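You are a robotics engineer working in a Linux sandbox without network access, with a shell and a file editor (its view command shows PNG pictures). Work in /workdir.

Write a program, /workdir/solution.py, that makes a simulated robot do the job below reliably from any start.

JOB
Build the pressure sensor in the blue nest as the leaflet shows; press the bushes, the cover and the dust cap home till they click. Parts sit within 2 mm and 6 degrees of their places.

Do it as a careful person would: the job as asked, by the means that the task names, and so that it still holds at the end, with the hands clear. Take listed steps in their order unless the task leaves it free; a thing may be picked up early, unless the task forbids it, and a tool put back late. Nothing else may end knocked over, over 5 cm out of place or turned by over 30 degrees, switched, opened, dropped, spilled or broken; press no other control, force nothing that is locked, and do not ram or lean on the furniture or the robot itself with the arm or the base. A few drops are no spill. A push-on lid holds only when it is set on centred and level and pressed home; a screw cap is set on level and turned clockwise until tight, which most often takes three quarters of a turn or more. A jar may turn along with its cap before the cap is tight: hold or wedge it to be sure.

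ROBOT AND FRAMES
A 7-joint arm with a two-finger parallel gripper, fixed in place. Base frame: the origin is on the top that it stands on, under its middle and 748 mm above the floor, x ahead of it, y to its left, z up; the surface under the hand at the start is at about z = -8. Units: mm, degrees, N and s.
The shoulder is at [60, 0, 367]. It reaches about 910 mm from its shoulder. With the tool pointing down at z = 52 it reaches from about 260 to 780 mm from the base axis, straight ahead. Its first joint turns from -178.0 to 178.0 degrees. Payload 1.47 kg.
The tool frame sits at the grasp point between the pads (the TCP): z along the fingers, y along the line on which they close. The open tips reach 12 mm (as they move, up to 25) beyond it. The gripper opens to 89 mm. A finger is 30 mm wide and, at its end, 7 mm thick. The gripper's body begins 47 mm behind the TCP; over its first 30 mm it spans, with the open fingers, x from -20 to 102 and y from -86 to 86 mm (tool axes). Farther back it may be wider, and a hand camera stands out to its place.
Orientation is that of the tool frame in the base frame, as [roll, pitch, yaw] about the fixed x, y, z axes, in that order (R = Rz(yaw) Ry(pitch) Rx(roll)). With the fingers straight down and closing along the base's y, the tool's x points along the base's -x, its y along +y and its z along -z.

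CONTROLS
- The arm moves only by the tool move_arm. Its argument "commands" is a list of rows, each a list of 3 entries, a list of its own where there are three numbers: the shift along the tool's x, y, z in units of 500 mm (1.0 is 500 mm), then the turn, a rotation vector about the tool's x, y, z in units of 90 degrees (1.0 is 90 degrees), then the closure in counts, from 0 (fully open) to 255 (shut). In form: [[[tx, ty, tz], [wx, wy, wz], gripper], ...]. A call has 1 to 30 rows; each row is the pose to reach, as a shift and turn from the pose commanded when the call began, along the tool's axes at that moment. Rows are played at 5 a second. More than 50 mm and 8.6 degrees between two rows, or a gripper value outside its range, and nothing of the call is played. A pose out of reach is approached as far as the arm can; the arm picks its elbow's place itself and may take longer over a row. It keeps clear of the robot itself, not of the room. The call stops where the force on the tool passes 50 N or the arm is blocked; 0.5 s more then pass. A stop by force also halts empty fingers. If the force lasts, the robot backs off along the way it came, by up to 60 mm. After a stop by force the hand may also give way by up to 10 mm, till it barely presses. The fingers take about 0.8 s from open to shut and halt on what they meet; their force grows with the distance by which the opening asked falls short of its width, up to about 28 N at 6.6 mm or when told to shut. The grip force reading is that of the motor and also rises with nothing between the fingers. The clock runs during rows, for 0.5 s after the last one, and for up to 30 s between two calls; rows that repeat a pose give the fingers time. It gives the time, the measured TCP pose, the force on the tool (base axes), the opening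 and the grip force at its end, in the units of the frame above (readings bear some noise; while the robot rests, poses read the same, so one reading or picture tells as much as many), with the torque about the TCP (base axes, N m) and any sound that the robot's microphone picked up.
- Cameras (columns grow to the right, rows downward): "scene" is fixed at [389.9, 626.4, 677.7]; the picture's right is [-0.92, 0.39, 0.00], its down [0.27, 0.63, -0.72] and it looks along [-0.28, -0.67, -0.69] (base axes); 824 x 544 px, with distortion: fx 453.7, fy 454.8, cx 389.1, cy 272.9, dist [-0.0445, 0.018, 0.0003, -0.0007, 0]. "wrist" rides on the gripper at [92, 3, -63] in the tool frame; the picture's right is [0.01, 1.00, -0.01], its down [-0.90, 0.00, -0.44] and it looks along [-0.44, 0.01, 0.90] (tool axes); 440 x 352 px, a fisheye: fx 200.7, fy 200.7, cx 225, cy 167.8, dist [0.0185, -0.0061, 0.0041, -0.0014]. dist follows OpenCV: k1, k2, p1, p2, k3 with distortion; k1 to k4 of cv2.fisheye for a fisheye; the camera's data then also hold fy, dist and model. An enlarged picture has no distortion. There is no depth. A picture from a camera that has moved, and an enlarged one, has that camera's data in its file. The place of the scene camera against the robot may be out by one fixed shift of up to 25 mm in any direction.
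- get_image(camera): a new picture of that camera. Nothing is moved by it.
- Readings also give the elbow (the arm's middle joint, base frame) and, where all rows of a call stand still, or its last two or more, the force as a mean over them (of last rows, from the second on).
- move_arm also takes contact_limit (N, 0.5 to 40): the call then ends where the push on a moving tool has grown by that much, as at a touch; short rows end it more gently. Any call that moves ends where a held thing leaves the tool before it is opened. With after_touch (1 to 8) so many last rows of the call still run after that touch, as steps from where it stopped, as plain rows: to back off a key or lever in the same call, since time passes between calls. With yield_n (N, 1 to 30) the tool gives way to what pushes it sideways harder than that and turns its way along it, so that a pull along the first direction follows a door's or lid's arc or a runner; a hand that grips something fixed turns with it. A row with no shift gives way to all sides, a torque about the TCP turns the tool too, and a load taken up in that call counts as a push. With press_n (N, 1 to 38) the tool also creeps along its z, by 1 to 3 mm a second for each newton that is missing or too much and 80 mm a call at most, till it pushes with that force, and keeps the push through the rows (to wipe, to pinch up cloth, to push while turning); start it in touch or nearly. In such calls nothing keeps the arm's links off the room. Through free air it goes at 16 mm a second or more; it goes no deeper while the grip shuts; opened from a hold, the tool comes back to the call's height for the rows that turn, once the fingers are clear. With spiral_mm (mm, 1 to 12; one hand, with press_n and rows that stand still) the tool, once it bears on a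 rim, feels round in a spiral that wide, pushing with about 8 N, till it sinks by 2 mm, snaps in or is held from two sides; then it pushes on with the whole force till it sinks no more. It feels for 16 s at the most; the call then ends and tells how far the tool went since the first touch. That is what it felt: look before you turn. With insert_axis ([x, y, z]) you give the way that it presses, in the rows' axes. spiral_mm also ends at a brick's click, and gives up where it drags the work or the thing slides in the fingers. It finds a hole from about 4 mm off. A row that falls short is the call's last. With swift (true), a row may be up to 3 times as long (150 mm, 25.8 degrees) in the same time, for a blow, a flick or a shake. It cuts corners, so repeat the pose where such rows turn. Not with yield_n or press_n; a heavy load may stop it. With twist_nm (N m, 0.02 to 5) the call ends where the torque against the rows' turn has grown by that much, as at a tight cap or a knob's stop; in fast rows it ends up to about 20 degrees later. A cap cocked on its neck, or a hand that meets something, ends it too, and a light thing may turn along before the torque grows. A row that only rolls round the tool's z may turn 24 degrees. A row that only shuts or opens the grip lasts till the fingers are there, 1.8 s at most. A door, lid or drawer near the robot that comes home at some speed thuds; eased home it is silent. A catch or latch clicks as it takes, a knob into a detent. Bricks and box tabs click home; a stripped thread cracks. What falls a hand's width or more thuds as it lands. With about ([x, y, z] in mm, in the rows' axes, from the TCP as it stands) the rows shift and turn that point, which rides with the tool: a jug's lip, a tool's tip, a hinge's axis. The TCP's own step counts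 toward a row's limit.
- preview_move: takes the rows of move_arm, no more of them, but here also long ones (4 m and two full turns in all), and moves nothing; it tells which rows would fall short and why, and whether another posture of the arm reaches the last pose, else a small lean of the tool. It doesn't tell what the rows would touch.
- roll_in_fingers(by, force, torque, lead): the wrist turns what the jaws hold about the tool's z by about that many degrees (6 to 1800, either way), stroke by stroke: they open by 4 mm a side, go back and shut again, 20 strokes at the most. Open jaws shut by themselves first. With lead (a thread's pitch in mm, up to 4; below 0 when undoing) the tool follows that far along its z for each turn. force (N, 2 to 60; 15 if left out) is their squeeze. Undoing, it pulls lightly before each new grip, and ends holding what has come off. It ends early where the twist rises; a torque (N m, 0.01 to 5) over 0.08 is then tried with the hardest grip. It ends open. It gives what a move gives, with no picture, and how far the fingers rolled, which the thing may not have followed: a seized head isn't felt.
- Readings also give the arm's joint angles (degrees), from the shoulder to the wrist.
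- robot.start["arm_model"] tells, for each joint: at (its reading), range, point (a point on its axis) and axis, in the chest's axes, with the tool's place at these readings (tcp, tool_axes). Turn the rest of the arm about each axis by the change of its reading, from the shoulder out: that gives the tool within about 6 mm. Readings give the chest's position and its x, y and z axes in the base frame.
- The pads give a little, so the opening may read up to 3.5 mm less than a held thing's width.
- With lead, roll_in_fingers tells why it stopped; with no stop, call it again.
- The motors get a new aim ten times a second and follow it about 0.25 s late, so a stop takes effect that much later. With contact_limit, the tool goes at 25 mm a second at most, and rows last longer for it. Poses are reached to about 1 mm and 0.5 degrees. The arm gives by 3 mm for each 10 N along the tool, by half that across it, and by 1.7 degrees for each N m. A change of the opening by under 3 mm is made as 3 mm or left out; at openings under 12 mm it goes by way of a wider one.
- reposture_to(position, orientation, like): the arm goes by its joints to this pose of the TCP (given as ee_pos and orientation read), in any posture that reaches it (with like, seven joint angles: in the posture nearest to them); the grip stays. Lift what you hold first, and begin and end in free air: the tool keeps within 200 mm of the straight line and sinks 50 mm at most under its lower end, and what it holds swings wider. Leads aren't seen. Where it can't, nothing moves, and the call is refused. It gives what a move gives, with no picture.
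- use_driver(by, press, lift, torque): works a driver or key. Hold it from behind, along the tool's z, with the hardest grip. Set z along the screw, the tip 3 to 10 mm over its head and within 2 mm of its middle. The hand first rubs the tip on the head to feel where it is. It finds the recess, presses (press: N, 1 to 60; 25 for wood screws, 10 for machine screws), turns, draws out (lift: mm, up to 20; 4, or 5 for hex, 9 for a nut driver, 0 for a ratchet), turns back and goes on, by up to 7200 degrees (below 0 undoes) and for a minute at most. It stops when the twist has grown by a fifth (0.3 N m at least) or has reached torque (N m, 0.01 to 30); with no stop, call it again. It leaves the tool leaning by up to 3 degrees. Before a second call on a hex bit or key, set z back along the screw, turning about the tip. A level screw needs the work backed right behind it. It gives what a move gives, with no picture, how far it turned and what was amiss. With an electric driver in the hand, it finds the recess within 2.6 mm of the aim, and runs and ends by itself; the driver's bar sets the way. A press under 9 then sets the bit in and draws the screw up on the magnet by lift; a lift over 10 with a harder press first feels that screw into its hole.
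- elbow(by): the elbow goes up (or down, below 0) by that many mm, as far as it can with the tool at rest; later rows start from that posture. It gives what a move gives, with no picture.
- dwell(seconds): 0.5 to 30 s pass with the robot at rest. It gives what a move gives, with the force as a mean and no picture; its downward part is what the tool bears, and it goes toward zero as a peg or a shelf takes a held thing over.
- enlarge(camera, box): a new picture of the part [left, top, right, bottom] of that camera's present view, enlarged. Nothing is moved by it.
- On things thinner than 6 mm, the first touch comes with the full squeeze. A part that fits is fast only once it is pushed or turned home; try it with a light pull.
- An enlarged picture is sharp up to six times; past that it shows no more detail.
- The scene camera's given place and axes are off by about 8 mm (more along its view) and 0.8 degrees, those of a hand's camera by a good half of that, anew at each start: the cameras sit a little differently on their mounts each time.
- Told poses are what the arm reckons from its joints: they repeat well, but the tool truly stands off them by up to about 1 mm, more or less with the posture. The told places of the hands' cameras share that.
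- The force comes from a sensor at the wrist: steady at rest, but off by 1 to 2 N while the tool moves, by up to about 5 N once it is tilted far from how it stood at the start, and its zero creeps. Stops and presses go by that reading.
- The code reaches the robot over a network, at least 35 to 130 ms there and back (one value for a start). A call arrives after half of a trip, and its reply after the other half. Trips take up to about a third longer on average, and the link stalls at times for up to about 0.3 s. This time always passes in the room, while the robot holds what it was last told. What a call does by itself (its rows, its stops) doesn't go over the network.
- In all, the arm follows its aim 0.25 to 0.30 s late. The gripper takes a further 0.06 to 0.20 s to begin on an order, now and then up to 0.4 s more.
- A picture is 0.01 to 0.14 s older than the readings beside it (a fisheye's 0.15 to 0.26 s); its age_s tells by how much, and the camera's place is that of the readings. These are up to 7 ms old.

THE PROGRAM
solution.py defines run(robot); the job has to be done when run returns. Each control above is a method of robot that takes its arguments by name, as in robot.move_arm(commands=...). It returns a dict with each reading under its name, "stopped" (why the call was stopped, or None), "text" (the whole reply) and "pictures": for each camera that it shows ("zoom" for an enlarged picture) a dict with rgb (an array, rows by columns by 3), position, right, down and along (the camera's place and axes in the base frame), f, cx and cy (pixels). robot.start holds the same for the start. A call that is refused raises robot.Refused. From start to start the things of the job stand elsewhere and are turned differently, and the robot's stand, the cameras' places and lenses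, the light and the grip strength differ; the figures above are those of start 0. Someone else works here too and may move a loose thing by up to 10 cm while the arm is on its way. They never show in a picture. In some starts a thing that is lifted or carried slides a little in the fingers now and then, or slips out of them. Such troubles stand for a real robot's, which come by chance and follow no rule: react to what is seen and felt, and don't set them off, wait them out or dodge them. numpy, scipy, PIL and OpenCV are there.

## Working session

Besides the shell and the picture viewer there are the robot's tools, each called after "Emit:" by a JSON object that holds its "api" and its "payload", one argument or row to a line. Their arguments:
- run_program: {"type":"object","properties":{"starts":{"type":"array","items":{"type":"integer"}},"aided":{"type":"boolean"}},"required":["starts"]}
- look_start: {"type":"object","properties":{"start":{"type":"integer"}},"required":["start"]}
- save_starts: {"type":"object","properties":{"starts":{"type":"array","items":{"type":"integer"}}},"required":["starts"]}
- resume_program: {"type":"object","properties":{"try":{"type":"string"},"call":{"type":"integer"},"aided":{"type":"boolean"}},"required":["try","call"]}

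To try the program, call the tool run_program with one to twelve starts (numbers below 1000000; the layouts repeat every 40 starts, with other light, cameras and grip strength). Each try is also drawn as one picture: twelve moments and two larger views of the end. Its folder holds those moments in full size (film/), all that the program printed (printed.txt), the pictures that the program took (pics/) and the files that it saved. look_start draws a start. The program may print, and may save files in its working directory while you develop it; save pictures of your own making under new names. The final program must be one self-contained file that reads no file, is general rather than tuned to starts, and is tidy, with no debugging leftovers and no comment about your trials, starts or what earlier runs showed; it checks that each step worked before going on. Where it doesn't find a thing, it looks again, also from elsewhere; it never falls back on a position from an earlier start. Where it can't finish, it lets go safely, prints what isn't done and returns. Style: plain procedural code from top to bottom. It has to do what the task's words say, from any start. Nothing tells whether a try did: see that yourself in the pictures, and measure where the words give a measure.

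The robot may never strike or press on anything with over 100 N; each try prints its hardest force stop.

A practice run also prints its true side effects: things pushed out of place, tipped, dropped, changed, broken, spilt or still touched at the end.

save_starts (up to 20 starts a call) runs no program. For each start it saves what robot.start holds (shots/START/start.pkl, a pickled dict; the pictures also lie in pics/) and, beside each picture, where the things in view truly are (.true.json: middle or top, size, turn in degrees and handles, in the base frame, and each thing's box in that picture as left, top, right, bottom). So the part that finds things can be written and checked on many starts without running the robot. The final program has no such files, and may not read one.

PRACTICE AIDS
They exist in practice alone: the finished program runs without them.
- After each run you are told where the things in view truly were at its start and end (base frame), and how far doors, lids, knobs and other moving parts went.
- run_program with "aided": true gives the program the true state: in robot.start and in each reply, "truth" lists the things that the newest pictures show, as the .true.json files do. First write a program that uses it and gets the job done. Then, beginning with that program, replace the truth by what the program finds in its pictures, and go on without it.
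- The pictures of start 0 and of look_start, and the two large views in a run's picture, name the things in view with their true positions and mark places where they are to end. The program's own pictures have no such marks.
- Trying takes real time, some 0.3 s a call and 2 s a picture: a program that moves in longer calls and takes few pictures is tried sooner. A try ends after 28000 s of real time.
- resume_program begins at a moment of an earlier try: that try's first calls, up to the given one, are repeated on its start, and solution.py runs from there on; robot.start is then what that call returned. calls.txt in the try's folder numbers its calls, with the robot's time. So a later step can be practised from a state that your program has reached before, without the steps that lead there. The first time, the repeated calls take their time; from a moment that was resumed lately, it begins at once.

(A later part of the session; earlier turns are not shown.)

```bash
cd /workdir && ls && wc -l src/* dev/*.py && cat src/p1_geometry.py
```

```text
dev
pics
runs
shots
solution.py
src
start0
view
  217 src/p1_geometry.py
  153 src/p2_motion.py
  197 src/p3_vision.py
  104 src/p4_survey.py
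    3 dev/a1.py
   43 dev/a2.py
   44 dev/a3.py
    6 dev/a4.py
   34 dev/a5.py
   66 dev/a6.py
   42 dev/a7.py
   34 dev/b1.py
   24 dev/b2.py
  115 dev/base.py
    8 dev/c1.py
   18 dev/collect.py
   39 dev/harness.py
   12 dev/mont.py
  105 dev/mt.py
   25 dev/off.py
   10 dev/show.py
 1299 total
"""Builds the PS-60 pressure sensor in the blue nest.

Lengths are in mm and angles in degrees; a pose is a 4 x 4 matrix, in the base
frame unless said otherwise.  The drawings of the parts are nominal; their
common scale is measured on the nest.
"""
import functools
import itertools

import cv2
import numpy as np
from numpy.linalg import inv, norm
from scipy.optimize import least_squares
from scipy.spatial import ConvexHull
from scipy.spatial.transform import Rotation

SHOULDER = np.array([60.0, 0.0, 0.0])
UP = np.array([0.0, 0.0, 1.0])
WIDE = 88.8

# What is known of the robot and the bench during a run.
S = {}


# ---------------------------------------------------------------- poses

def frame(shift=(0, 0, 0), turn=(0, 0, 0)):
    pose = np.eye(4)
    pose[:3, :3] = cv2.Rodrigues(np.radians(np.array(turn, float)))[0]
    pose[:3, 3] = shift
    return pose


def spin(angle):
    return frame(turn=(0, 0, angle))


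def raised(pose, by):
    return frame(UP * by) @ pose


def tool_frame(point, heading, tilt=0.0):
    """Fingers down, camera toward the heading; a tilt swings the fingers that way."""
    return frame(point, (0, 0, heading)) @ frame(turn=(180, 0, 0)) @ frame(turn=(0, tilt, 0))


def moved(pose, points):
    return np.asarray(points, float) @ pose[:3, :3].T + pose[:3, 3]


def turn_of(pose):
    return Rotation.from_matrix(pose[:3, :3]).as_rotvec(degrees=True)


def bearing(vector):
    return np.degrees(np.arctan2(vector[1], vector[0]))


def lean(pose):
    return np.degrees(np.arccos(np.clip(pose[2, 2], -1, 1)))


def wrapped(angle, period=360):
    return (angle + period / 2) % period - period / 2


def polar(radius, angle, height):
    return SHOULDER + moved(spin(angle), (radius, 0, height))


def radius_of(point):
    return norm((point - SHOULDER)[:2])


# ---------------------------------------------------------------- shapes

def rectangle(x0, x1, y0, y1, z, inset=0.0):
    x0, x1 = min(x0, x1) + inset, max(x0, x1) - inset
    y0, y1 = min(y0, y1) + inset, max(y0, y1) - inset
    return np.array([[x0, y0, z], [x1, y0, z], [x1, y1, z], [x0, y1, z]], float)


def circle(x, y, radius, z):
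    a = np.arange(32) * np.pi / 16
    return np.column_stack([x + 1.003 * radius * np.cos(a), y + 1.003 * radius * np.sin(a), z + 0 * a])


def box(x0, x1, y0, y1, z0, z1, chamfer=0.0):
    levels = {(z0, 0.0), (z1 - chamfer, 0.0), (z1, chamfer)}
    return np.vstack([rectangle(x0, x1, y0, y1, z, inset) for z, inset in sorted(levels)])


def lathe(x, y, *profile):
    return np.vstack([circle(x, y, radius, z) for radius, z in profile])


def fence(inner, outer, z0, z1, chamfer):
    """The four walls round a rectangle."""
    return ([box(s * inner[0], s * outer[0], -outer[1], outer[1], z0, z1, chamfer) for s in (1, -1)]
            + [box(1 - outer[0], outer[0] - 1, s * inner[1], s * outer[1], z0, z1, chamfer) for s in (1, -1)])


def shape(solids, loops=(), fillers=(), scale=1.0):
    """Convex solids, whose outlines show, loops of further edges, and fillers that only hide."""
    bodies = [body * scale for body in list(solids) + list(fillers)]
    return {"solids": bodies[:len(solids)],
            "loops": [loop * scale for loop in loops],
            "planes": [np.unique(ConvexHull(body).equations.round(4), axis=0) for body in bodies],
            "balls": [(body.mean(0), norm(body - body.mean(0), axis=1).max()) for body in bodies],
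            "corners": np.vstack(bodies)}


def draw_shapes(scale):
    sides = (1, -1)
    guides = [(-22, 22, 44.5, 54.4), (-13, 13, -56.4, -46.5)]
    guides += [(s * 25.5, s * 35.4, 29, 43) for s in sides] + [(s * 16.5, s * 26.4, -44, -26) for s in sides]
    bolts = [(67 * s, 51 * t) for s in sides for t in sides]
    row = (-1.5, -0.5, 0.5, 1.5)
    arc = np.radians(np.arange(-90, 91, 30))
    drawings = {
        "nest": ([box(-80, 80, -64, 64, -11, 0, 1.5)] + [box(*g, 0, 7, 1.9) for g in guides]
                 + [lathe(x, y, (7.3, 0), (7.3, 2)) for x, y in bolts],
                 [rectangle(*g, 7, 1.9) for g in guides],
                 [lathe(x, y, (6.5, 0), (6.5, 7.5)) for x, y in bolts]),
        "housing": ([box(-25, 25, -32, 32, 0, 16), box(-16, 16, -58, -30, 0, 15.5)]
                    + fence((18.8, 25.8), (21, 28), 16, 25, 0.5)
                    + [lathe(s * 40, 0, (13, 0), (13, 13)) for s in sides]
                    + [lathe(s * 12, 18, (1.5, 20), (1.5, 24.4), (0.9, 25)) for s in sides],
                    [circle(s * 40, 0, 6.2, 13) for s in sides]
                    + [rectangle(-12.4, 12.4, -24.4, -13.6, 20), rectangle(-25, 25, -32, 32, 16)],
                    [box(-20, 20, -27, 27, 16, 20), box(-34, 34, -11, 11, 0, 13)]),
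        "bush": ([lathe(0, 0, (4.9, 0), (5.9, 1), (5.9, 14)), lathe(0, 0, (8, 13), (8, 17))],
                 [circle(0, 0, 4.1, 17), circle(0, 0, 8, 17), circle(0, 0, 4.1, 0)], []),
        "block": ([box(-12, 12, -5, 5, 0, 17, 0.8)],
                  [rectangle(6 * i - 0.85, 6 * i + 0.85, -3.55, 3.55, 18.4) for i in row],
                  [box(6 * i - 0.85, 6 * i + 0.85, -3.55, 3.55, 17, 18.4) for i in row]),
        "board": ([box(-17.5, 17.5, -18, 18, 0, 1.6), box(-15, -9, -15, -10, 1.6, 2.8),
                   box(10, 14, -14, -11.6, 1.6, 2.6)],
                  [circle(s * 12, 12, 2, 1.6) for s in sides] + [circle(0, 0, 6, 13.6), circle(0, 0, 5, 14.6)]
                  + [rectangle(4 * i - 1.25, 4 * i + 1.25, -17.4, -13, 1.6) for i in row],
                  [lathe(0, 0, (6, 1.6), (6, 13.6), (5, 14.6))]),
        "ring": ([lathe(0, 0, (9.5, 0), (9.5, 8))], [circle(0, 0, r, z) for r in (6.4, 9.5) for z in (0, 8)], []),
        "gasket": (fence((21.4, 28.4), (25, 32), 0, 4, 0.5), [], []),
        "cover": ([box(-25, 25, -32, 32, 0, 18.6, 0.6), lathe(0, 0, (12, 18.6), (12, 22.6)),
                   lathe(0, 0, (7.5, 22.6), (7.5, 44.8), (6.3, 46))],
                  [circle(0, 0, 6.3, 46)], []),
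        "seal": ([lathe(0, 0, *zip(9.9 + 2 * np.cos(arc), 2 + 2 * np.sin(arc)))], [], []),
        "cap": ([lathe(0, 0, (10.2, 0), (10.2, 15), (9.2, 16))], [circle(0, 0, 9.2, 16), circle(0, 0, 7.8, 0)], []),
    }
    shapes = {name: shape(*drawing, scale=scale) for name, drawing in drawings.items()}
    easel = np.array([[x, y, z] for x in (-210, 210) for y, z in ((-97, 0), (35, 267), (97, 0))], float)
    shapes["leaflet"] = shape([easel, box(-900, 900, 130, 200, 0, 900)])
    shapes["robot"] = shape([box(-138, 138, -130, 218, 70, 100), lathe(60, 0, (63, 100), (63, 420)),
                             lathe(-100, 170, (35, 100), (35, 900))])
    return shapes


def fingertip(width):
    """How far the fingertips reach beyond the TCP at this opening."""
    return np.sqrt(55 ** 2 - (width / 2 - 8.94) ** 2) - 30.04


def hand_boxes(width):
    """Pads, fingers, their ribs and links, the gripper's body and the camera, in the tool frame."""
    z, y = fingertip(width), width / 2
    finger = [(15, y, y + 2, z - 38, z - 1), (16, y + 2, y + 7, z - 40, z),
              (8, y + 7, y + 14, z - 45, z - 11), (19, y, y + 28, z - 50, z - 33), (19, y, y + 48, -60, z - 48)]
    boxes = [(-x, x, s * y0, s * y1, z0, z1) for x, y0, y1, z0, z1 in finger for s in (1, -1)]
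    return boxes + [(-24, 24, -65, 65, -77, -47), (-42, 42, -65, 65, -230, -77), (65, 108, -25, 25, -100, -47)]


def hand_shape(width):
    boxes = [box(*limits) for limits in hand_boxes(width)[:-1]]
    return shape(boxes[:6], fillers=boxes[6:])


def hand_points(width):
    """Points all over the hand's surface, closest together on the fingers."""
    points = []
    for number, limits in enumerate(hand_boxes(width)):
        step = 2.5 if number < 4 else 5 if number < 6 else 12
        ticks = [np.linspace(a, b, 2 + int(abs(b - a) / step)) for a, b in zip(limits[::2], limits[1::2])]
        grid = np.stack(np.meshgrid(*ticks, indexing="ij"), -1)
        skin = np.ones(grid.shape[:3], bool)
        skin[1:-1, 1:-1, 1:-1] = False
        points.append(grid[skin])
    return np.vstack(points)


def clearance(points, things, enough=30.0):
    """The least distance of the points from things, which are pairs of shape and pose."""
    least = enough
    for form, pose in things:
        local = moved(inv(pose), points)
        low, high = form["corners"].min(0) - least, form["corners"].max(0) + least
        local = local[((local > low) & (local < high)).all(1)]
        if len(local):
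            least = min([least] + [(local @ p[:, :3].T + p[:, 3]).max(1).min() for p in form["planes"]])
    return least


def hidden(points, eye, things):
    """Which of the points the things hide from the eye."""
    gone = np.zeros(len(points), bool)
    for form, pose in things:
        local = moved(inv(pose), points)
        ray = moved(inv(pose), eye) - local
        unit = ray / norm(ray, axis=1)[:, None]
        for planes, (middle, radius) in zip(form["planes"], form["balls"]):
            near = np.flatnonzero(~gone & (norm(np.cross(middle - local, unit), axis=1) < radius))
            height = local[near] @ planes[:, :3].T + planes[:, 3] + 0.12
            slope = ray[near] @ planes[:, :3].T
            cut = -height / np.where(abs(slope) < 1e-9, 1e-9, slope)
            gone[near] = np.where(slope < -1e-9, cut, 0).max(1, initial=0) < np.where(slope >= -1e-9, cut, 1).min(1, initial=1)
    return gone
```

```bash
cd /workdir && cat src/p2_motion.py src/p3_vision.py
```

```text
# ---------------------------------------------------------------- the arm

def forward(joints):
    """The tool's pose at these joint angles, and a point on and the direction of each axis."""
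    arm = S["arm"]
    pose = frame(S["reply"]["chest position"])
    points, axes = [], []
    for axis, point, angle in zip(arm["axis"], arm["point"], np.subtract(joints, arm["at"])):
        points.append(moved(pose, point))
        axes.append(pose[:3, :3] @ axis)
        link = frame(turn=np.multiply(axis, angle))
        link[:3, 3] = point - link[:3, :3] @ point
        pose = pose @ link
    tool = frame(arm["tcp"])
    tool[:3, :3] = np.transpose(arm["tool_axes"])
    return pose @ tool, np.array(points), np.array(axes)


def posture(pose):
    """Joint angles with the elbow up that reach the pose with some room to spare, or None."""
    flange = moved(pose, (0, 0, -247)) - SHOULDER - UP * 367
    if not 150 < norm(flange) < 724:
        return None
    side = bearing(flange)
    joints = np.array([side, 20, 0, 125, 0, 35, wrapped(side - bearing(pose[:3, 1]) - 90)])
    low, high = np.transpose(S["arm"]["range"]) + [[2], [-2]]
    low[3] = 33
    ease = np.array([1, 1, 0.25, 1, 1, 1, 1])
    for _ in range(30):
        tool, points, axes = forward(joints)
        error = np.r_[pose[:3, 3] - tool[:3, 3], 200 * np.radians(turn_of(pose @ inv(tool)))]
        if norm(error) < 0.3:
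            return joints if abs(joints[2]) < 45 else None
        jacobian = np.vstack([np.cross(axes, tool[:3, 3] - points).T, 200 * axes.T]) * ease
        change = np.degrees(ease * (jacobian.T @ np.linalg.solve(jacobian @ jacobian.T + 25 * np.eye(6), error)))
        joints = np.clip(joints + change * min(1, 20 / abs(change).max()), low, high)
    return None


def note(reply):
    S["reply"] = reply
    S["tool"] = frame(reply["ee_pos"], Rotation.from_euler("xyz", reply["orientation"], degrees=True)
                      .as_rotvec(degrees=True))
    S["width"] = reply["gripper_width"]
    S["clicked"] = S.get("clicked") or any(word in str(reply.get("heard")) for word in ("snap", "click"))


def play(poses, **guards):
    """Plays poses as rows and keeps track of the commanded pose.  True if nothing stopped them."""
    rows = []
    for pose in poses:
        step = inv(S["aim"]) @ pose
        rows.append([(step[:3, 3] / 500).tolist(), (turn_of(step) / 90).tolist(), S["closure"]])
    begin = S["aim"][:3, 3]
    note(S["robot"].move_arm(commands=rows, **guards))
    stopped = S["reply"]["stopped"]
    S["aim"] = poses[-1].copy()
    if stopped and "row's line" in stopped:
        line = S["aim"][:3, 3] - begin
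        S["aim"][:3, 3] = begin + line * ((S["tool"][:3, 3] - begin) @ line) / max(line @ line, 1e-9)
    elif stopped:
        S["aim"] = S["tool"].copy()
    return not stopped


def glide(goal, step=20.0, **guards):
    """Moves the tool along a straight line, by step mm a row."""
    begin = S["aim"]
    way = inv(begin) @ goal
    count = int(max(norm(way[:3, 3]) / step, norm(turn_of(way)) / 6)) + 1
    poses = [begin @ frame(way[:3, 3] * i / count, turn_of(way) * i / count) for i in range(1, count + 1)]
    return all(play(poses[i:i + 29] + [poses[i:i + 29][-1]], **guards) for i in range(0, count, 29))


def open_to(width):
    closure = int(np.clip(round((WIDE - width) / 0.3485), 0, 255))
    if closure != S["closure"]:
        S["closure"] = closure
        play([S["aim"]] * 2)


def surroundings(*but):
    """Everything known to stand about, as pairs of shape and pose."""
    return [(S["shapes"][kind_of(name)], pose) for name, pose in S["at"].items() if name not in but]


def kind_of(name):
    return name.split()[0]


def moving_points():
    """The hand and what it holds, in the tool frame."""
    points = hand_points(S["width"])[::3]
    if S["held"]:
        points = np.vstack([points, moved(S["grasp"], S["shapes"][kind_of(S["held"])]["corners"])])
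    return points


def room_at(pose, points):
    """The free room round points that ride with the tool."""
    points = moved(pose, points)
    return min(clearance(points, surroundings()), points[:, 2].min() - S["table"] - 12)


def swing_is_free(begin, end, points):
    """Whether the arm gets from one posture to the other with room all the way."""
    count = int(abs(end - begin).max() / 2.5) + 2
    poses = [forward(joints)[0] for joints in np.linspace(begin, end, count)]
    need = min(14, room_at(poses[0], points) - 1, room_at(poses[-1], points) - 1)
    return all(room_at(pose, points) >= need for pose in poses[1:-1])


def swing(goal, joints):
    try:
        note(S["robot"].reposture_to(
            position=goal[:3, 3].tolist(), like=joints.tolist(),
            orientation=Rotation.from_matrix(goal[:3, :3]).as_euler("xyz", degrees=True).tolist()))
    except S["robot"].Refused:
        return False
    arrived = not S["reply"]["stopped"] and norm(S["tool"][:3, 3] - goal[:3, 3]) < 5
    S["aim"] = (goal if arrived else S["tool"]).copy()
    return arrived


def aloft(pose, height):
    """A pose within reach at that height, as straight over the given one as can be, with its posture."""
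    point = pose[:3, 3]
    for margin in range(0, 300, 25):
        above = pose.copy()
        above[:3, 3] = polar(np.clip(radius_of(point), 120 + margin, 850 - margin), bearing(point - SHOULDER),
                             max(point[2], height))
        joints = posture(above)
        if joints is not None:
            return above, joints
    side = bearing(point - SHOULDER)
    above = tool_frame(polar(400, side, max(point[2], height)), side)
    return above, posture(above)


def travel(goal):
    """Takes the hand through free air to the goal, no higher than it has to.  True if it got there."""
    joints = posture(goal)
    if joints is None:
        return False
    points = moving_points()
    for height in (0, 100, 150, 230, 380):
        stops = [aloft(pose, height) for pose in (S["aim"], goal) if pose[2, 3] < height - 5] + [(goal, joints)]
        postures = [np.array(S["reply"]["joint angles"])] + [stop[1] for stop in stops]
        if all(swing_is_free(a, b, points) for a, b in zip(postures, postures[1:])):
            return all(swing(*stop) for stop in stops)
    return False


# ---------------------------------------------------------------- pictures

def camera_of(picture):
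    """The camera's pose as the robot tells it."""
    axes = np.column_stack([picture["right"], picture["down"], picture["along"]])
    return frame(picture["position"], Rotation.from_matrix(axes).as_rotvec(degrees=True))


def eye_of(picture):
    """The camera's pose with the measured error of its mount taken out."""
    return picture["told"] @ S["mount"]


def through_lens(lens, points):
    """Pixels of points in the camera's frame."""
    if lens.get("model") != "fisheye":
        return points[..., :2] / np.maximum(points[..., 2:], 1) * lens["f"] + (lens["cx"], lens["cy"])
    off = np.maximum(norm(points[..., :2], axis=-1, keepdims=True), 1e-9)
    angle = np.arctan2(off, points[..., 2:])
    bent = np.minimum(angle, 1.4) ** 2
    angle = angle * (1 + sum(k * bent ** (i + 1) for i, k in enumerate(lens["dist"])))
    return points[..., :2] / off * angle * (lens["f"], lens["fy"]) + (lens["cx"], lens["cy"])


def pixels_of(picture, points):
    return through_lens(picture, moved(inv(eye_of(picture)), points))


def sampled(image, pixels):
    return cv2.remap(image, pixels.astype(np.float32), None, cv2.INTER_LINEAR, borderMode=cv2.BORDER_REPLICATE)


def snap(point=None, radius=0.0):
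    """A picture from the hand's camera: its whole view, or enlarged on a ball round a point."""
    if point is None:
        reply = S["robot"].get_image(camera="wrist")
    else:
        seen = moved(inv(S["tool"] @ S["camera"] @ S["mount"]), point)
        size = np.array(S["lens"]["rgb"].shape[1::-1])
        half = int(np.clip(S["lens"]["f"] * np.arctan(radius / norm(seen)), 20, size[1] / 2))
        u, v = np.clip(through_lens(S["lens"], seen), half, size - half).astype(int).tolist()
        reply = S["robot"].enlarge(camera="wrist", box=[u - half, v - half, u + half, v + half])
    picture = dict(reply["pictures"]["wrist" if point is None else "zoom"])
    picture.update(told=camera_of(picture), hand=(hand_shape(S["width"]), S["tool"]))
    picture["smooth"] = cv2.GaussianBlur(np.sqrt(picture["rgb"].astype(np.float32) / 255), (0, 0), 0.8)
    return picture


def stand_over(point, distance, turned=0.0, tilted=0.0):
    """Brings the camera that far from the point, where it sees it past the open fingers."""
    sight = moved(frame(turn=(0, -14, 0)), UP) * distance + (S["camera"] @ S["mount"])[:3, 3]
    points = moving_points()
    options = itertools.product((0, 30, -30, 60, -60, 90, -90, 130, -130), (0, 10, -10, 20, -20, 30, 40, 50))
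    for turn, tilt in sorted(options, key=lambda option: abs(option[0]) + 2 * abs(option[1])):
        pose = tool_frame(point, bearing(point - SHOULDER) + turned + turn, tilted + tilt) @ frame(-sight)
        eye = (pose @ S["camera"])[:3, 3]
        tall = [(S["shapes"][name], S["at"][name]) for name in ("robot", "leaflet") if name in S["at"]]
        if room_at(pose, points) > 16 and not hidden(np.array([point]), eye, tall)[0] and travel(pose):
            play([pose])
            return True
    return False


def top_view(picture, middle, half, step):
    """The picture as laid flat on the level of the middle: its colours, their places, and which are in view."""
    ticks = np.arange(-half, half, step)
    places = np.stack(np.meshgrid(ticks, ticks, 0.0), -1)[:, :, 0] + middle
    pixels = pixels_of(picture, places)
    inside = ((pixels > 0) & (pixels < np.array(picture["rgb"].shape[1::-1]) - 1)).all(-1)
    return sampled(picture["rgb"], pixels).astype(np.float32), places, inside


def outline(picture, form, pose, others=(), step=4.0):
    """Points on the edges of a shape that the picture can show: in its frame, as pixels, and their normals."""
    points, normals = [], []
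    for number, corners in enumerate(form["solids"] + form["loops"]):
        pixels = pixels_of(picture, moved(pose, corners))
        order = np.arange(len(corners))
        if number < len(form["solids"]):
            order = cv2.convexHull(pixels.astype(np.float32), returnPoints=False).ravel()
        after = np.roll(order, -1)
        edges = pixels[after] - pixels[order]
        lengths = norm(edges, axis=1)
        ends = np.r_[0, np.cumsum(lengths)]
        along = np.arange(step / 2, min(ends[-1], 5000), step)
        i = np.searchsorted(ends, along) - 1
        share = ((along - ends[i]) / lengths[i])[:, None]
        points.append(corners[order[i]] * (1 - share) + corners[after[i]] * share)
        normals.append(edges[i, ::-1] * (1, -1) / lengths[i, None])
    points, normals = np.vstack(points), np.vstack(normals)
    places = moved(pose, points)
    pixels = pixels_of(picture, places)
    seen = ((pixels > 4) & (pixels < np.array(picture["rgb"].shape[1::-1]) - 5)).all(1)
    seen &= ~hidden(places, eye_of(picture)[:3, 3], [(form, pose)] + list(others))
    return points[seen], pixels[seen], normals[seen]


def nearest_edges(picture, pixels, normals, reach):
    """How far along each normal the likeliest edge lies, and whether there is one."""
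    ticks = np.arange(-reach - 1, reach + 1.01, 0.5)
    lines = pixels[:, None] + normals[:, None] * ticks[:, None]
    across = normals[:, None, ::-1] * (1, -1)
    profile = sum(sampled(picture["smooth"], lines + across * side) for side in (-1.5, 0, 1.5)) / 3
    slope = norm(profile[:, 2:] - profile[:, :-2], axis=2)
    before, here, after, ticks = slope[:, :-2], slope[:, 1:-1], slope[:, 2:], ticks[2:-2]
    merit = ((here >= after) & (here > before)) * np.sqrt(here) * np.exp(-1.4 * (ticks / reach) ** 2)
    best = (np.arange(len(pixels)), merit.argmax(1))
    bend = np.minimum(before[best] - 2 * here[best] + after[best], -1e-9)
    return ticks[best[1]] + 0.25 * (before[best] - after[best]) / bend, (merit[best] > 0) & (here[best] > 0.012)


def adjust(views, spread, reaches):
    """Finds the small unknowns, of that spread, which lay shapes on the edges in pictures.

    A view is a picture, a shape, a function from the unknowns to its pose, and what may hide it.
    """
    spread = np.array(spread, float)
    unknowns = np.zeros(len(spread))
    for reach in reaches:
        slopes, misses = [np.zeros((0, len(spread)))], [np.zeros(0)]
        for picture, form, place, others in views:
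            points, pixels, normals = outline(picture, form, place(unknowns), others)
            if len(points) > 5:
                miss, found = nearest_edges(picture, pixels, normals, reach)
                nudged = [pixels_of(picture, moved(place(unknowns + 0.001 * nudge), points)) - pixels
                          for nudge in np.diag(spread)]
                slopes.append(1000 * (np.array(nudged) * normals).sum(2).T[found])
                misses.append(miss[found])
        slopes, misses = np.vstack(slopes), np.concatenate(misses)
        change = np.zeros(len(spread))
        for _ in range(12):
            weighted = slopes.T * 0.5 / (1 + ((slopes @ change - misses) / (0.25 * reach)) ** 2)
            change = np.linalg.solve(weighted @ slopes + np.eye(len(spread)), weighted @ misses - unknowns / spread)
        unknowns = unknowns + change * spread
    return unknowns


def edge_field(image, blur):
    """For each pixel the doubled direction across the edge there, of length up to 1 for a clear one."""
    dx, dy = (cv2.Sobel(image, cv2.CV_32F, i, 1 - i, scale=0.125) for i in (1, 0))
    xx, yy, xy = (cv2.GaussianBlur(product.sum(2), (0, 0), blur) for product in (dx * dx, dy * dy, dx * dy))
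    floor = 2 * np.median(xx + yy) + 0.008 ** 2
    return np.dstack([xx - yy, 2 * xy]) / (xx + yy + floor)[..., None]


def doubled(normals):
    return np.column_stack([normals[:, 0] ** 2 - normals[:, 1] ** 2, 2 * normals[:, 0] * normals[:, 1]])


def likeness(picture, form, pose, others=()):
    """The share of a shape's edges that the picture bears out."""
    _, pixels, normals = outline(picture, form, pose, [picture["hand"]] + list(others))
    if len(pixels) < 12:
        return 0.0
    if "field" not in picture:
        picture["field"] = edge_field(picture["smooth"], 0.8)
    miss, found = nearest_edges(picture, pixels, normals, 3)
    aligned = (sampled(picture["field"], pixels[None])[0] * doubled(normals)).sum(1) > 0.5
    return float(np.mean(found & aligned & (abs(miss) < 1.5)))


def refine(pictures, form, pose, spread, others=(), reaches=(6, 4, 3, 2)):
    """The pose nearby that fits the pictures; spread is for its shifts and turns along the base's axes."""
    def place(unknowns):
        return frame(pose[:3, 3] + unknowns[:3], unknowns[3:]) @ frame(-pose[:3, 3]) @ pose
    return place(adjust([(p, form, place, [p["hand"]] + list(others)) for p in pictures], spread, reaches))


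def match(picture, form, guesses, reach, spread, others=(), keep=3):
    """Slides each guessed pose by up to reach mm on its level; gives the likeness and pose of the best fit."""
    eye = eye_of(picture)
    centre = (form["corners"].min(0) + form["corners"].max(0)) / 2
    middle = moved(guesses[0], centre)
    pixel = moved(inv(eye), middle)[2] / picture["f"]
    shrink = min(1.0, 64 * pixel / np.ptp(form["corners"], axis=0).max())
    span = int(reach / pixel * shrink) + 1
    small = cv2.resize(picture["smooth"], None, fx=shrink, fy=shrink, interpolation=cv2.INTER_AREA)
    field = np.pad(edge_field(small, 0.8), ((span, span + 1), (span, span + 1), (0, 0)))
    windows = np.lib.stride_tricks.sliding_window_view(field, (2 * span + 1, 2 * span + 1), (0, 1))
    ranked = []
    for guess in guesses:
        _, pixels, normals = outline(picture, form, guess, [picture["hand"]] + list(others), 2.5 / shrink)
        if len(pixels) > 12:
            u, v = ((pixels + 0.5) * shrink).astype(int).T
            score = np.tensordot(doubled(normals).astype(np.float32), windows[v, u], 2) / (len(pixels) + 10)
            shift = (np.array(np.unravel_index(score.argmax(), score.shape))[::-1] - span) / shrink
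            middle = moved(guess, centre)
            ray = eye[:3, :3] @ np.r_[pixels_of(picture, middle) + shift - (picture["cx"], picture["cy"]), picture["f"]]
            there = eye[:3, 3] + ray * (middle[2] - eye[2, 3]) / ray[2]
            ranked.append((score.max(), frame(there - middle) @ guess))
    ranked.sort(key=lambda entry: -entry[0])
    fits = [refine([picture], form, pose, spread, others, (2 + 2 / shrink, 2 + 1 / shrink, 3, 2))
            for _, pose in ranked[:keep]]
    return max([(likeness(picture, form, pose, others), pose) for pose in fits] + [(0.0, guesses[0])],
               key=lambda entry: entry[0])
```

```bash
cd /workdir && cat src/p4_survey.py dev/harness.py dev/collect.py dev/off.py
```

```text
# ---------------------------------------------------------------- the bench

def blueness(colours):
    return (colours[..., 2] - colours[..., 0]) / (colours[..., 2] + colours[..., 0] + 20.0)


def nest_in(picture, middle, half):
    """Where a nest of nominal size would stand to look as it does in the picture, or None."""
    step = half / 200
    colours, places, inside = top_view(picture, middle, half, step)
    blue = blueness(colours)
    mask = (blue > np.median(blue[inside & (colours.min(2) > 90)]) + 0.17) & inside
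    eye = eye_of(picture)[:3, 3]
    best = (0.45, None)
    for contour in cv2.findContours(mask.astype(np.uint8), cv2.RETR_EXTERNAL, cv2.CHAIN_APPROX_NONE)[0]:
        (u, v), sides, angle = cv2.minAreaRect(contour)
        ratios = np.sort(sides) * step / (128, 160)
        if (abs(ratios - 1.03) < 0.22).all():
            centre = eye + (places[int(v), int(u)] - eye) / ratios.mean()
            for yaw in np.array([0, 180]) + angle + 90 * (sides[0] < sides[1]):
                view = picture if half < 200 else snap(centre, 120)
                pose = refine([view], S["shapes"]["nest"], frame(centre, (0, 0, yaw)), (9, 9, 20, 0.5, 0.5, 4),
                              reaches=(16, 12, 8, 6, 4, 3, 2))
                best = max(best, (likeness(view, S["shapes"]["nest"], pose), pose), key=lambda entry: entry[0])
    return best[1]


def find_nest():
    """Looks down on the bench from one side after another till the nest shows."""
    for radius, side in itertools.product((330, 480), (10, 55, -40, 95, -85)):
        pose = tool_frame(polar(radius, side, 340), side)
        if travel(pose):
            play([pose])
            picture = snap()
            nest = nest_in(picture, polar(radius + 50, side, 8), 450)
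            if nest is not None:
                eye = eye_of(picture)[:3, 3]
                nest[:3, 3] = eye + (nest[:3, 3] - eye) * (eye[2] - 8) / (eye[2] - nest[2, 3])
                S["at"]["nest"] = frame(nest[:3, 3], (0, 0, bearing(nest[:3, 0])))
                return True
    return False


def fit_mount(pictures):
    """Finds the camera's mount, the nest's pose and the parts' scale from views of the nest."""
    nest, form, marks = S["at"]["nest"], S["shapes"]["nest"], rectangle(-60, 60, -60, 60, 0)
    sights = [(picture, nest_in(picture, nest[:3, 3], 160)) for picture in pictures]
    sights = [(picture, seen) for picture, seen in sights if seen is not None]
    if len(sights) < 4:
        return False

    def nest_pose(x):
        return nest @ frame(x[6:9], (0, 0, x[9]))

    def misses(x):
        return np.ravel([moved(p["told"] @ frame(x[:3], x[3:6]), moved(inv(p["told"]) @ seen, marks) * (1 + x[10]))
                         - moved(nest_pose(x), marks * (1 + x[10])) for p, seen in sights])

    def as_told(told, change):
        x = rough + change
        return told @ inv(frame(x[:3], x[3:6])) @ inv(told) @ nest_pose(x) @ np.diag([1 + x[10]] * 3 + [1])

    rough = least_squares(misses, np.zeros(11), loss="soft_l1").x
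    views = [(p, form, functools.partial(as_told, p["told"]), [p["hand"]]) for p, _ in sights]
    fine = rough + adjust(views, [3] * 3 + [1] * 3 + [3] * 3 + [1, 0.02], (6, 4, 3, 2, 2))
    S.update(mount=frame(fine[:3], fine[3:6]), scale=1 + fine[10], shapes=draw_shapes(1 + fine[10]))
    S["at"]["nest"] = nest_pose(fine)
    print("CAL", (fine - rough).round(2), fine.round(3), [round(likeness(p, S["shapes"]["nest"], S["at"]["nest"]), 2) for p, _ in sights])  # DEV
    return all(likeness(p, S["shapes"]["nest"], S["at"]["nest"]) > 0.4 for p, _ in sights)


def calibrate():
    """Looks at the nest from several sides, then ties the heights seen to the fingertips by a touch on it."""
    middle = S["at"]["nest"][:3, 3]
    S.update(mount=np.eye(4), shapes=draw_shapes(1.0))
    views = ((230, 0, 35), (340, 0, 0), (230, -90, 0), (230, 90, 0), (190, 0, 0))
    if not fit_mount([snap(middle, 125) for view in views if stand_over(middle, *view)]):
        return False
    middle = S["at"]["nest"][:3, 3]
    S["table"] = middle[2] - 12 * S["scale"]
    touch = tool_frame(middle + UP * fingertip(0), bearing(middle - SHOULDER))
    open_to(0)
    if not travel(raised(touch, 25)) or not glide(raised(touch, 5)) or glide(raised(touch, -6), 1, contact_limit=2.5):
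        return False
    play([S["aim"]] * 6, press_n=4)
    error = S["tool"][2, 3] - touch[2, 3]
    print("TOUCH", round(error, 2))  # DEV
    glide(raised(touch, 40))
    S["mount"] = inv(S["camera"]) @ frame(-UP * error) @ S["camera"] @ S["mount"]
    S["at"]["nest"] = raised(S["at"]["nest"], error)
    S["table"] += error
    return True


def begin(robot):
    S.clear()
    S.update(robot=robot, arm=robot.start["arm_model"], lens=robot.start["pictures"]["wrist"], mount=np.eye(4),
             shapes=draw_shapes(1.0), at={"robot": np.eye(4)}, table=0.0, held=None, closure=None)
    note(robot.start)
    S["aim"] = S["tool"].copy()
    S["camera"] = inv(S["tool"]) @ camera_of(S["lens"])
    open_to(WIDE)




# ======== development harness
import pickle as _pk, time as _tm, traceback as _tb
_LOG=[]; np.set_printoptions(suppress=True,linewidth=220)
_snap=snap
def snap(point=None,radius=0.0):
    import sys
    p=_snap(point,radius)
    q={k:v for k,v in p.items() if k not in('smooth','hand')}
    q.update(tag=sys._getframe(1).f_code.co_name,point=point,radius=radius,tool=S['tool'],width=S['width'],truth=_W.truth,mount=S['mount'],at=dict(S['at']),table=S['table'],scale=S.get('scale'),held=S['held'],grasp=S.get('grasp'),call=_W.n)
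    p['id']=len(_LOG); _LOG.append(q); return p
class _W:
    truth=None; n=0
    def __init__(s,r): s.r=r; s.start=r.start; s.Refused=r.Refused
    def __getattr__(s,k):
        def f(**kw):
            try: o=getattr(s.r,k)(**kw)
            except s.r.Refused as e: print('   REFUSED',k,str(e)[:200],np.round(kw.get('position',0)),np.round(kw.get('like',0))); raise
            _W.n+=1
            if 'truth' in o: _W.truth=o['truth']
            if k in('move_arm','reposture_to'):
                _TR.append('%d %s %s %s %s F%s w%s g%s j%s %s %s %s'%(_W.n,o['t'],k[:3],o['ee_pos'],o['orientation'],o['ft_force'],o['gripper_width'],o['gripper_force'],[round(j) for j in o['joint angles']],{a:b for a,b in kw.items() if a not in('commands','position','like','orientation')} or '',(o['stopped'] or '')[:110],o.get('heard') or ''))
                if o.get('heard') or (o['stopped'] and 'as much as was asked' not in o['stopped']): print('   !',_W.n,o['ee_pos'],o['stopped'],o.get('heard'))
            return o
        return f
_TR=[]
_print=print
def print(*a):
    _TR.append('#### '+' '.join(map(str,a))); _print(*a)
_run=run
def run(robot):
    t=_tm.time(); c=_tm.process_time()
    try: _run(_W(robot))
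    except Exception: print(_tb.format_exc())
    finally:
        _pk.dump(dict(pics=_LOG,S={k:v for k,v in S.items() if k not in('robot','shapes')}),open('log.pkl','wb'))
        open('trace.txt','w').write('\n'.join(_TR))
        _print('real %.0f cpu %.0f'%(_tm.time()-t,_tm.process_time()-c))
def run(robot):
    begin(robot)
    print('nest',find_nest()); nest=S['at']['nest']; print(nest[:3,3],bearing(nest[:3,0]))
    S['at']['leaflet']=nest@frame((0,330,-12))
    pt=moved(nest,(0,270,130))
    print(stand_over(pt,400,wrapped(bearing(nest[:3,1])-bearing(pt-SHOULDER)),60)); snap(); 
    lf=[t for t in _W.truth if t['name']=='leaflet'][0]
    S['at']['leaflet']=frame(lf['centre'][:2]+[lf['foot_top_z'][0]],(0,0,lf['yaw'])); snap(moved(S['at']['leaflet'],(0,-30,125)),230)
    print('cal',calibrate(),S['table'],lf['foot_top_z'][0]); nest=S['at']['nest']
    open_to(WIDE)
    for x,y in ((-330,150),(0,150),(330,150),(330,-150),(0,-150),(-330,-150)):
        pt=moved(nest,(x,y,0)); pt=polar(np.clip(radius_of(pt),260,720),bearing(pt-SHOULDER),pt[2])
        if stand_over(pt,400):
            snap(pt,210)
            for t in list(_W.truth):
                if t['name'] not in('leaflet','kitting board') and norm(t['centre']-pt)<215:
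                    snap(np.array(t['centre']),max(t['size'])*.6+15); _LOG[-1]['tag']=t['name']
        else: print('no view',x,y)
import glob,pickle,sys,time
exec(''.join(open(f).read() for f in sorted(glob.glob('/workdir/src/p*.py'))))
np.set_printoptions(suppress=True,precision=2,linewidth=200)
def load(run):
    d=pickle.load(open(run+'/log.pkl','rb')); S.clear(); S.update(d['S']); S['shapes']=draw_shapes(S.get('scale',1.0))
    for i,p in enumerate(d['pics']): p['id']=i
    return d['pics']
def prep(p):
    p['hand']=(hand_shape(p['width']),p['tool']); p['smooth']=cv2.GaussianBlur(np.sqrt(p["rgb"].astype(np.float32)/255),(0,0),0.8); return p
def over(p,things,k=1,text='',gam=.8,others=None):
    im=cv2.resize((255*(p['rgb']/255)**gam).astype(np.uint8),None,fx=k,fy=k,interpolation=cv2.INTER_CUBIC if k>=1 else cv2.INTER_AREA)
    for n,(f,M) in enumerate(things):
        _,u,_=outline(p,f,M,[t for j,t in enumerate(things) if j!=n] if others is None else others,3/k)
        u=((u+.5)*k-.5).round().astype(int); im[u[:,1],u[:,0]]=(255,0,255)
    cv2.putText(im,text,(3,13),0,.42,(255,0,0),1); return im
def save(ims,n,name='s'):
    h=max(i.shape[0] for i in ims); w=max(i.shape[1] for i in ims)
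    ims=[np.pad(i,((0,h-i.shape[0]),(0,w-i.shape[1]),(0,0))) for i in ims]
    while len(ims)%n: ims.append(ims[0]*0)
    cv2.imwrite(f'/workdir/view/{name}.png',np.vstack([np.hstack(ims[i:i+n]) for i in range(0,len(ims),n)])[...,::-1])
def runs(*pre): return sorted(sum([glob.glob('/workdir/runs/%s*'%p) for p in pre],[]),key=lambda r:(int(r.split('start')[-1])%40,r))
NM={'open housing':'housing','flanged bush':'bush','contact block':'block','circuit board':'board','gel ring':'ring','cover gasket':'gasket','stem cover':'cover','stem seal':'seal','dust cap':'cap'}
def true_pose(t):
    M=frame(t['centre'][:2]+[t['foot_top_z'][0]],(0,0,t['yaw']))
    return M@frame((0,13*S['scale'],0)) if t['name']=='open housing' else M
```

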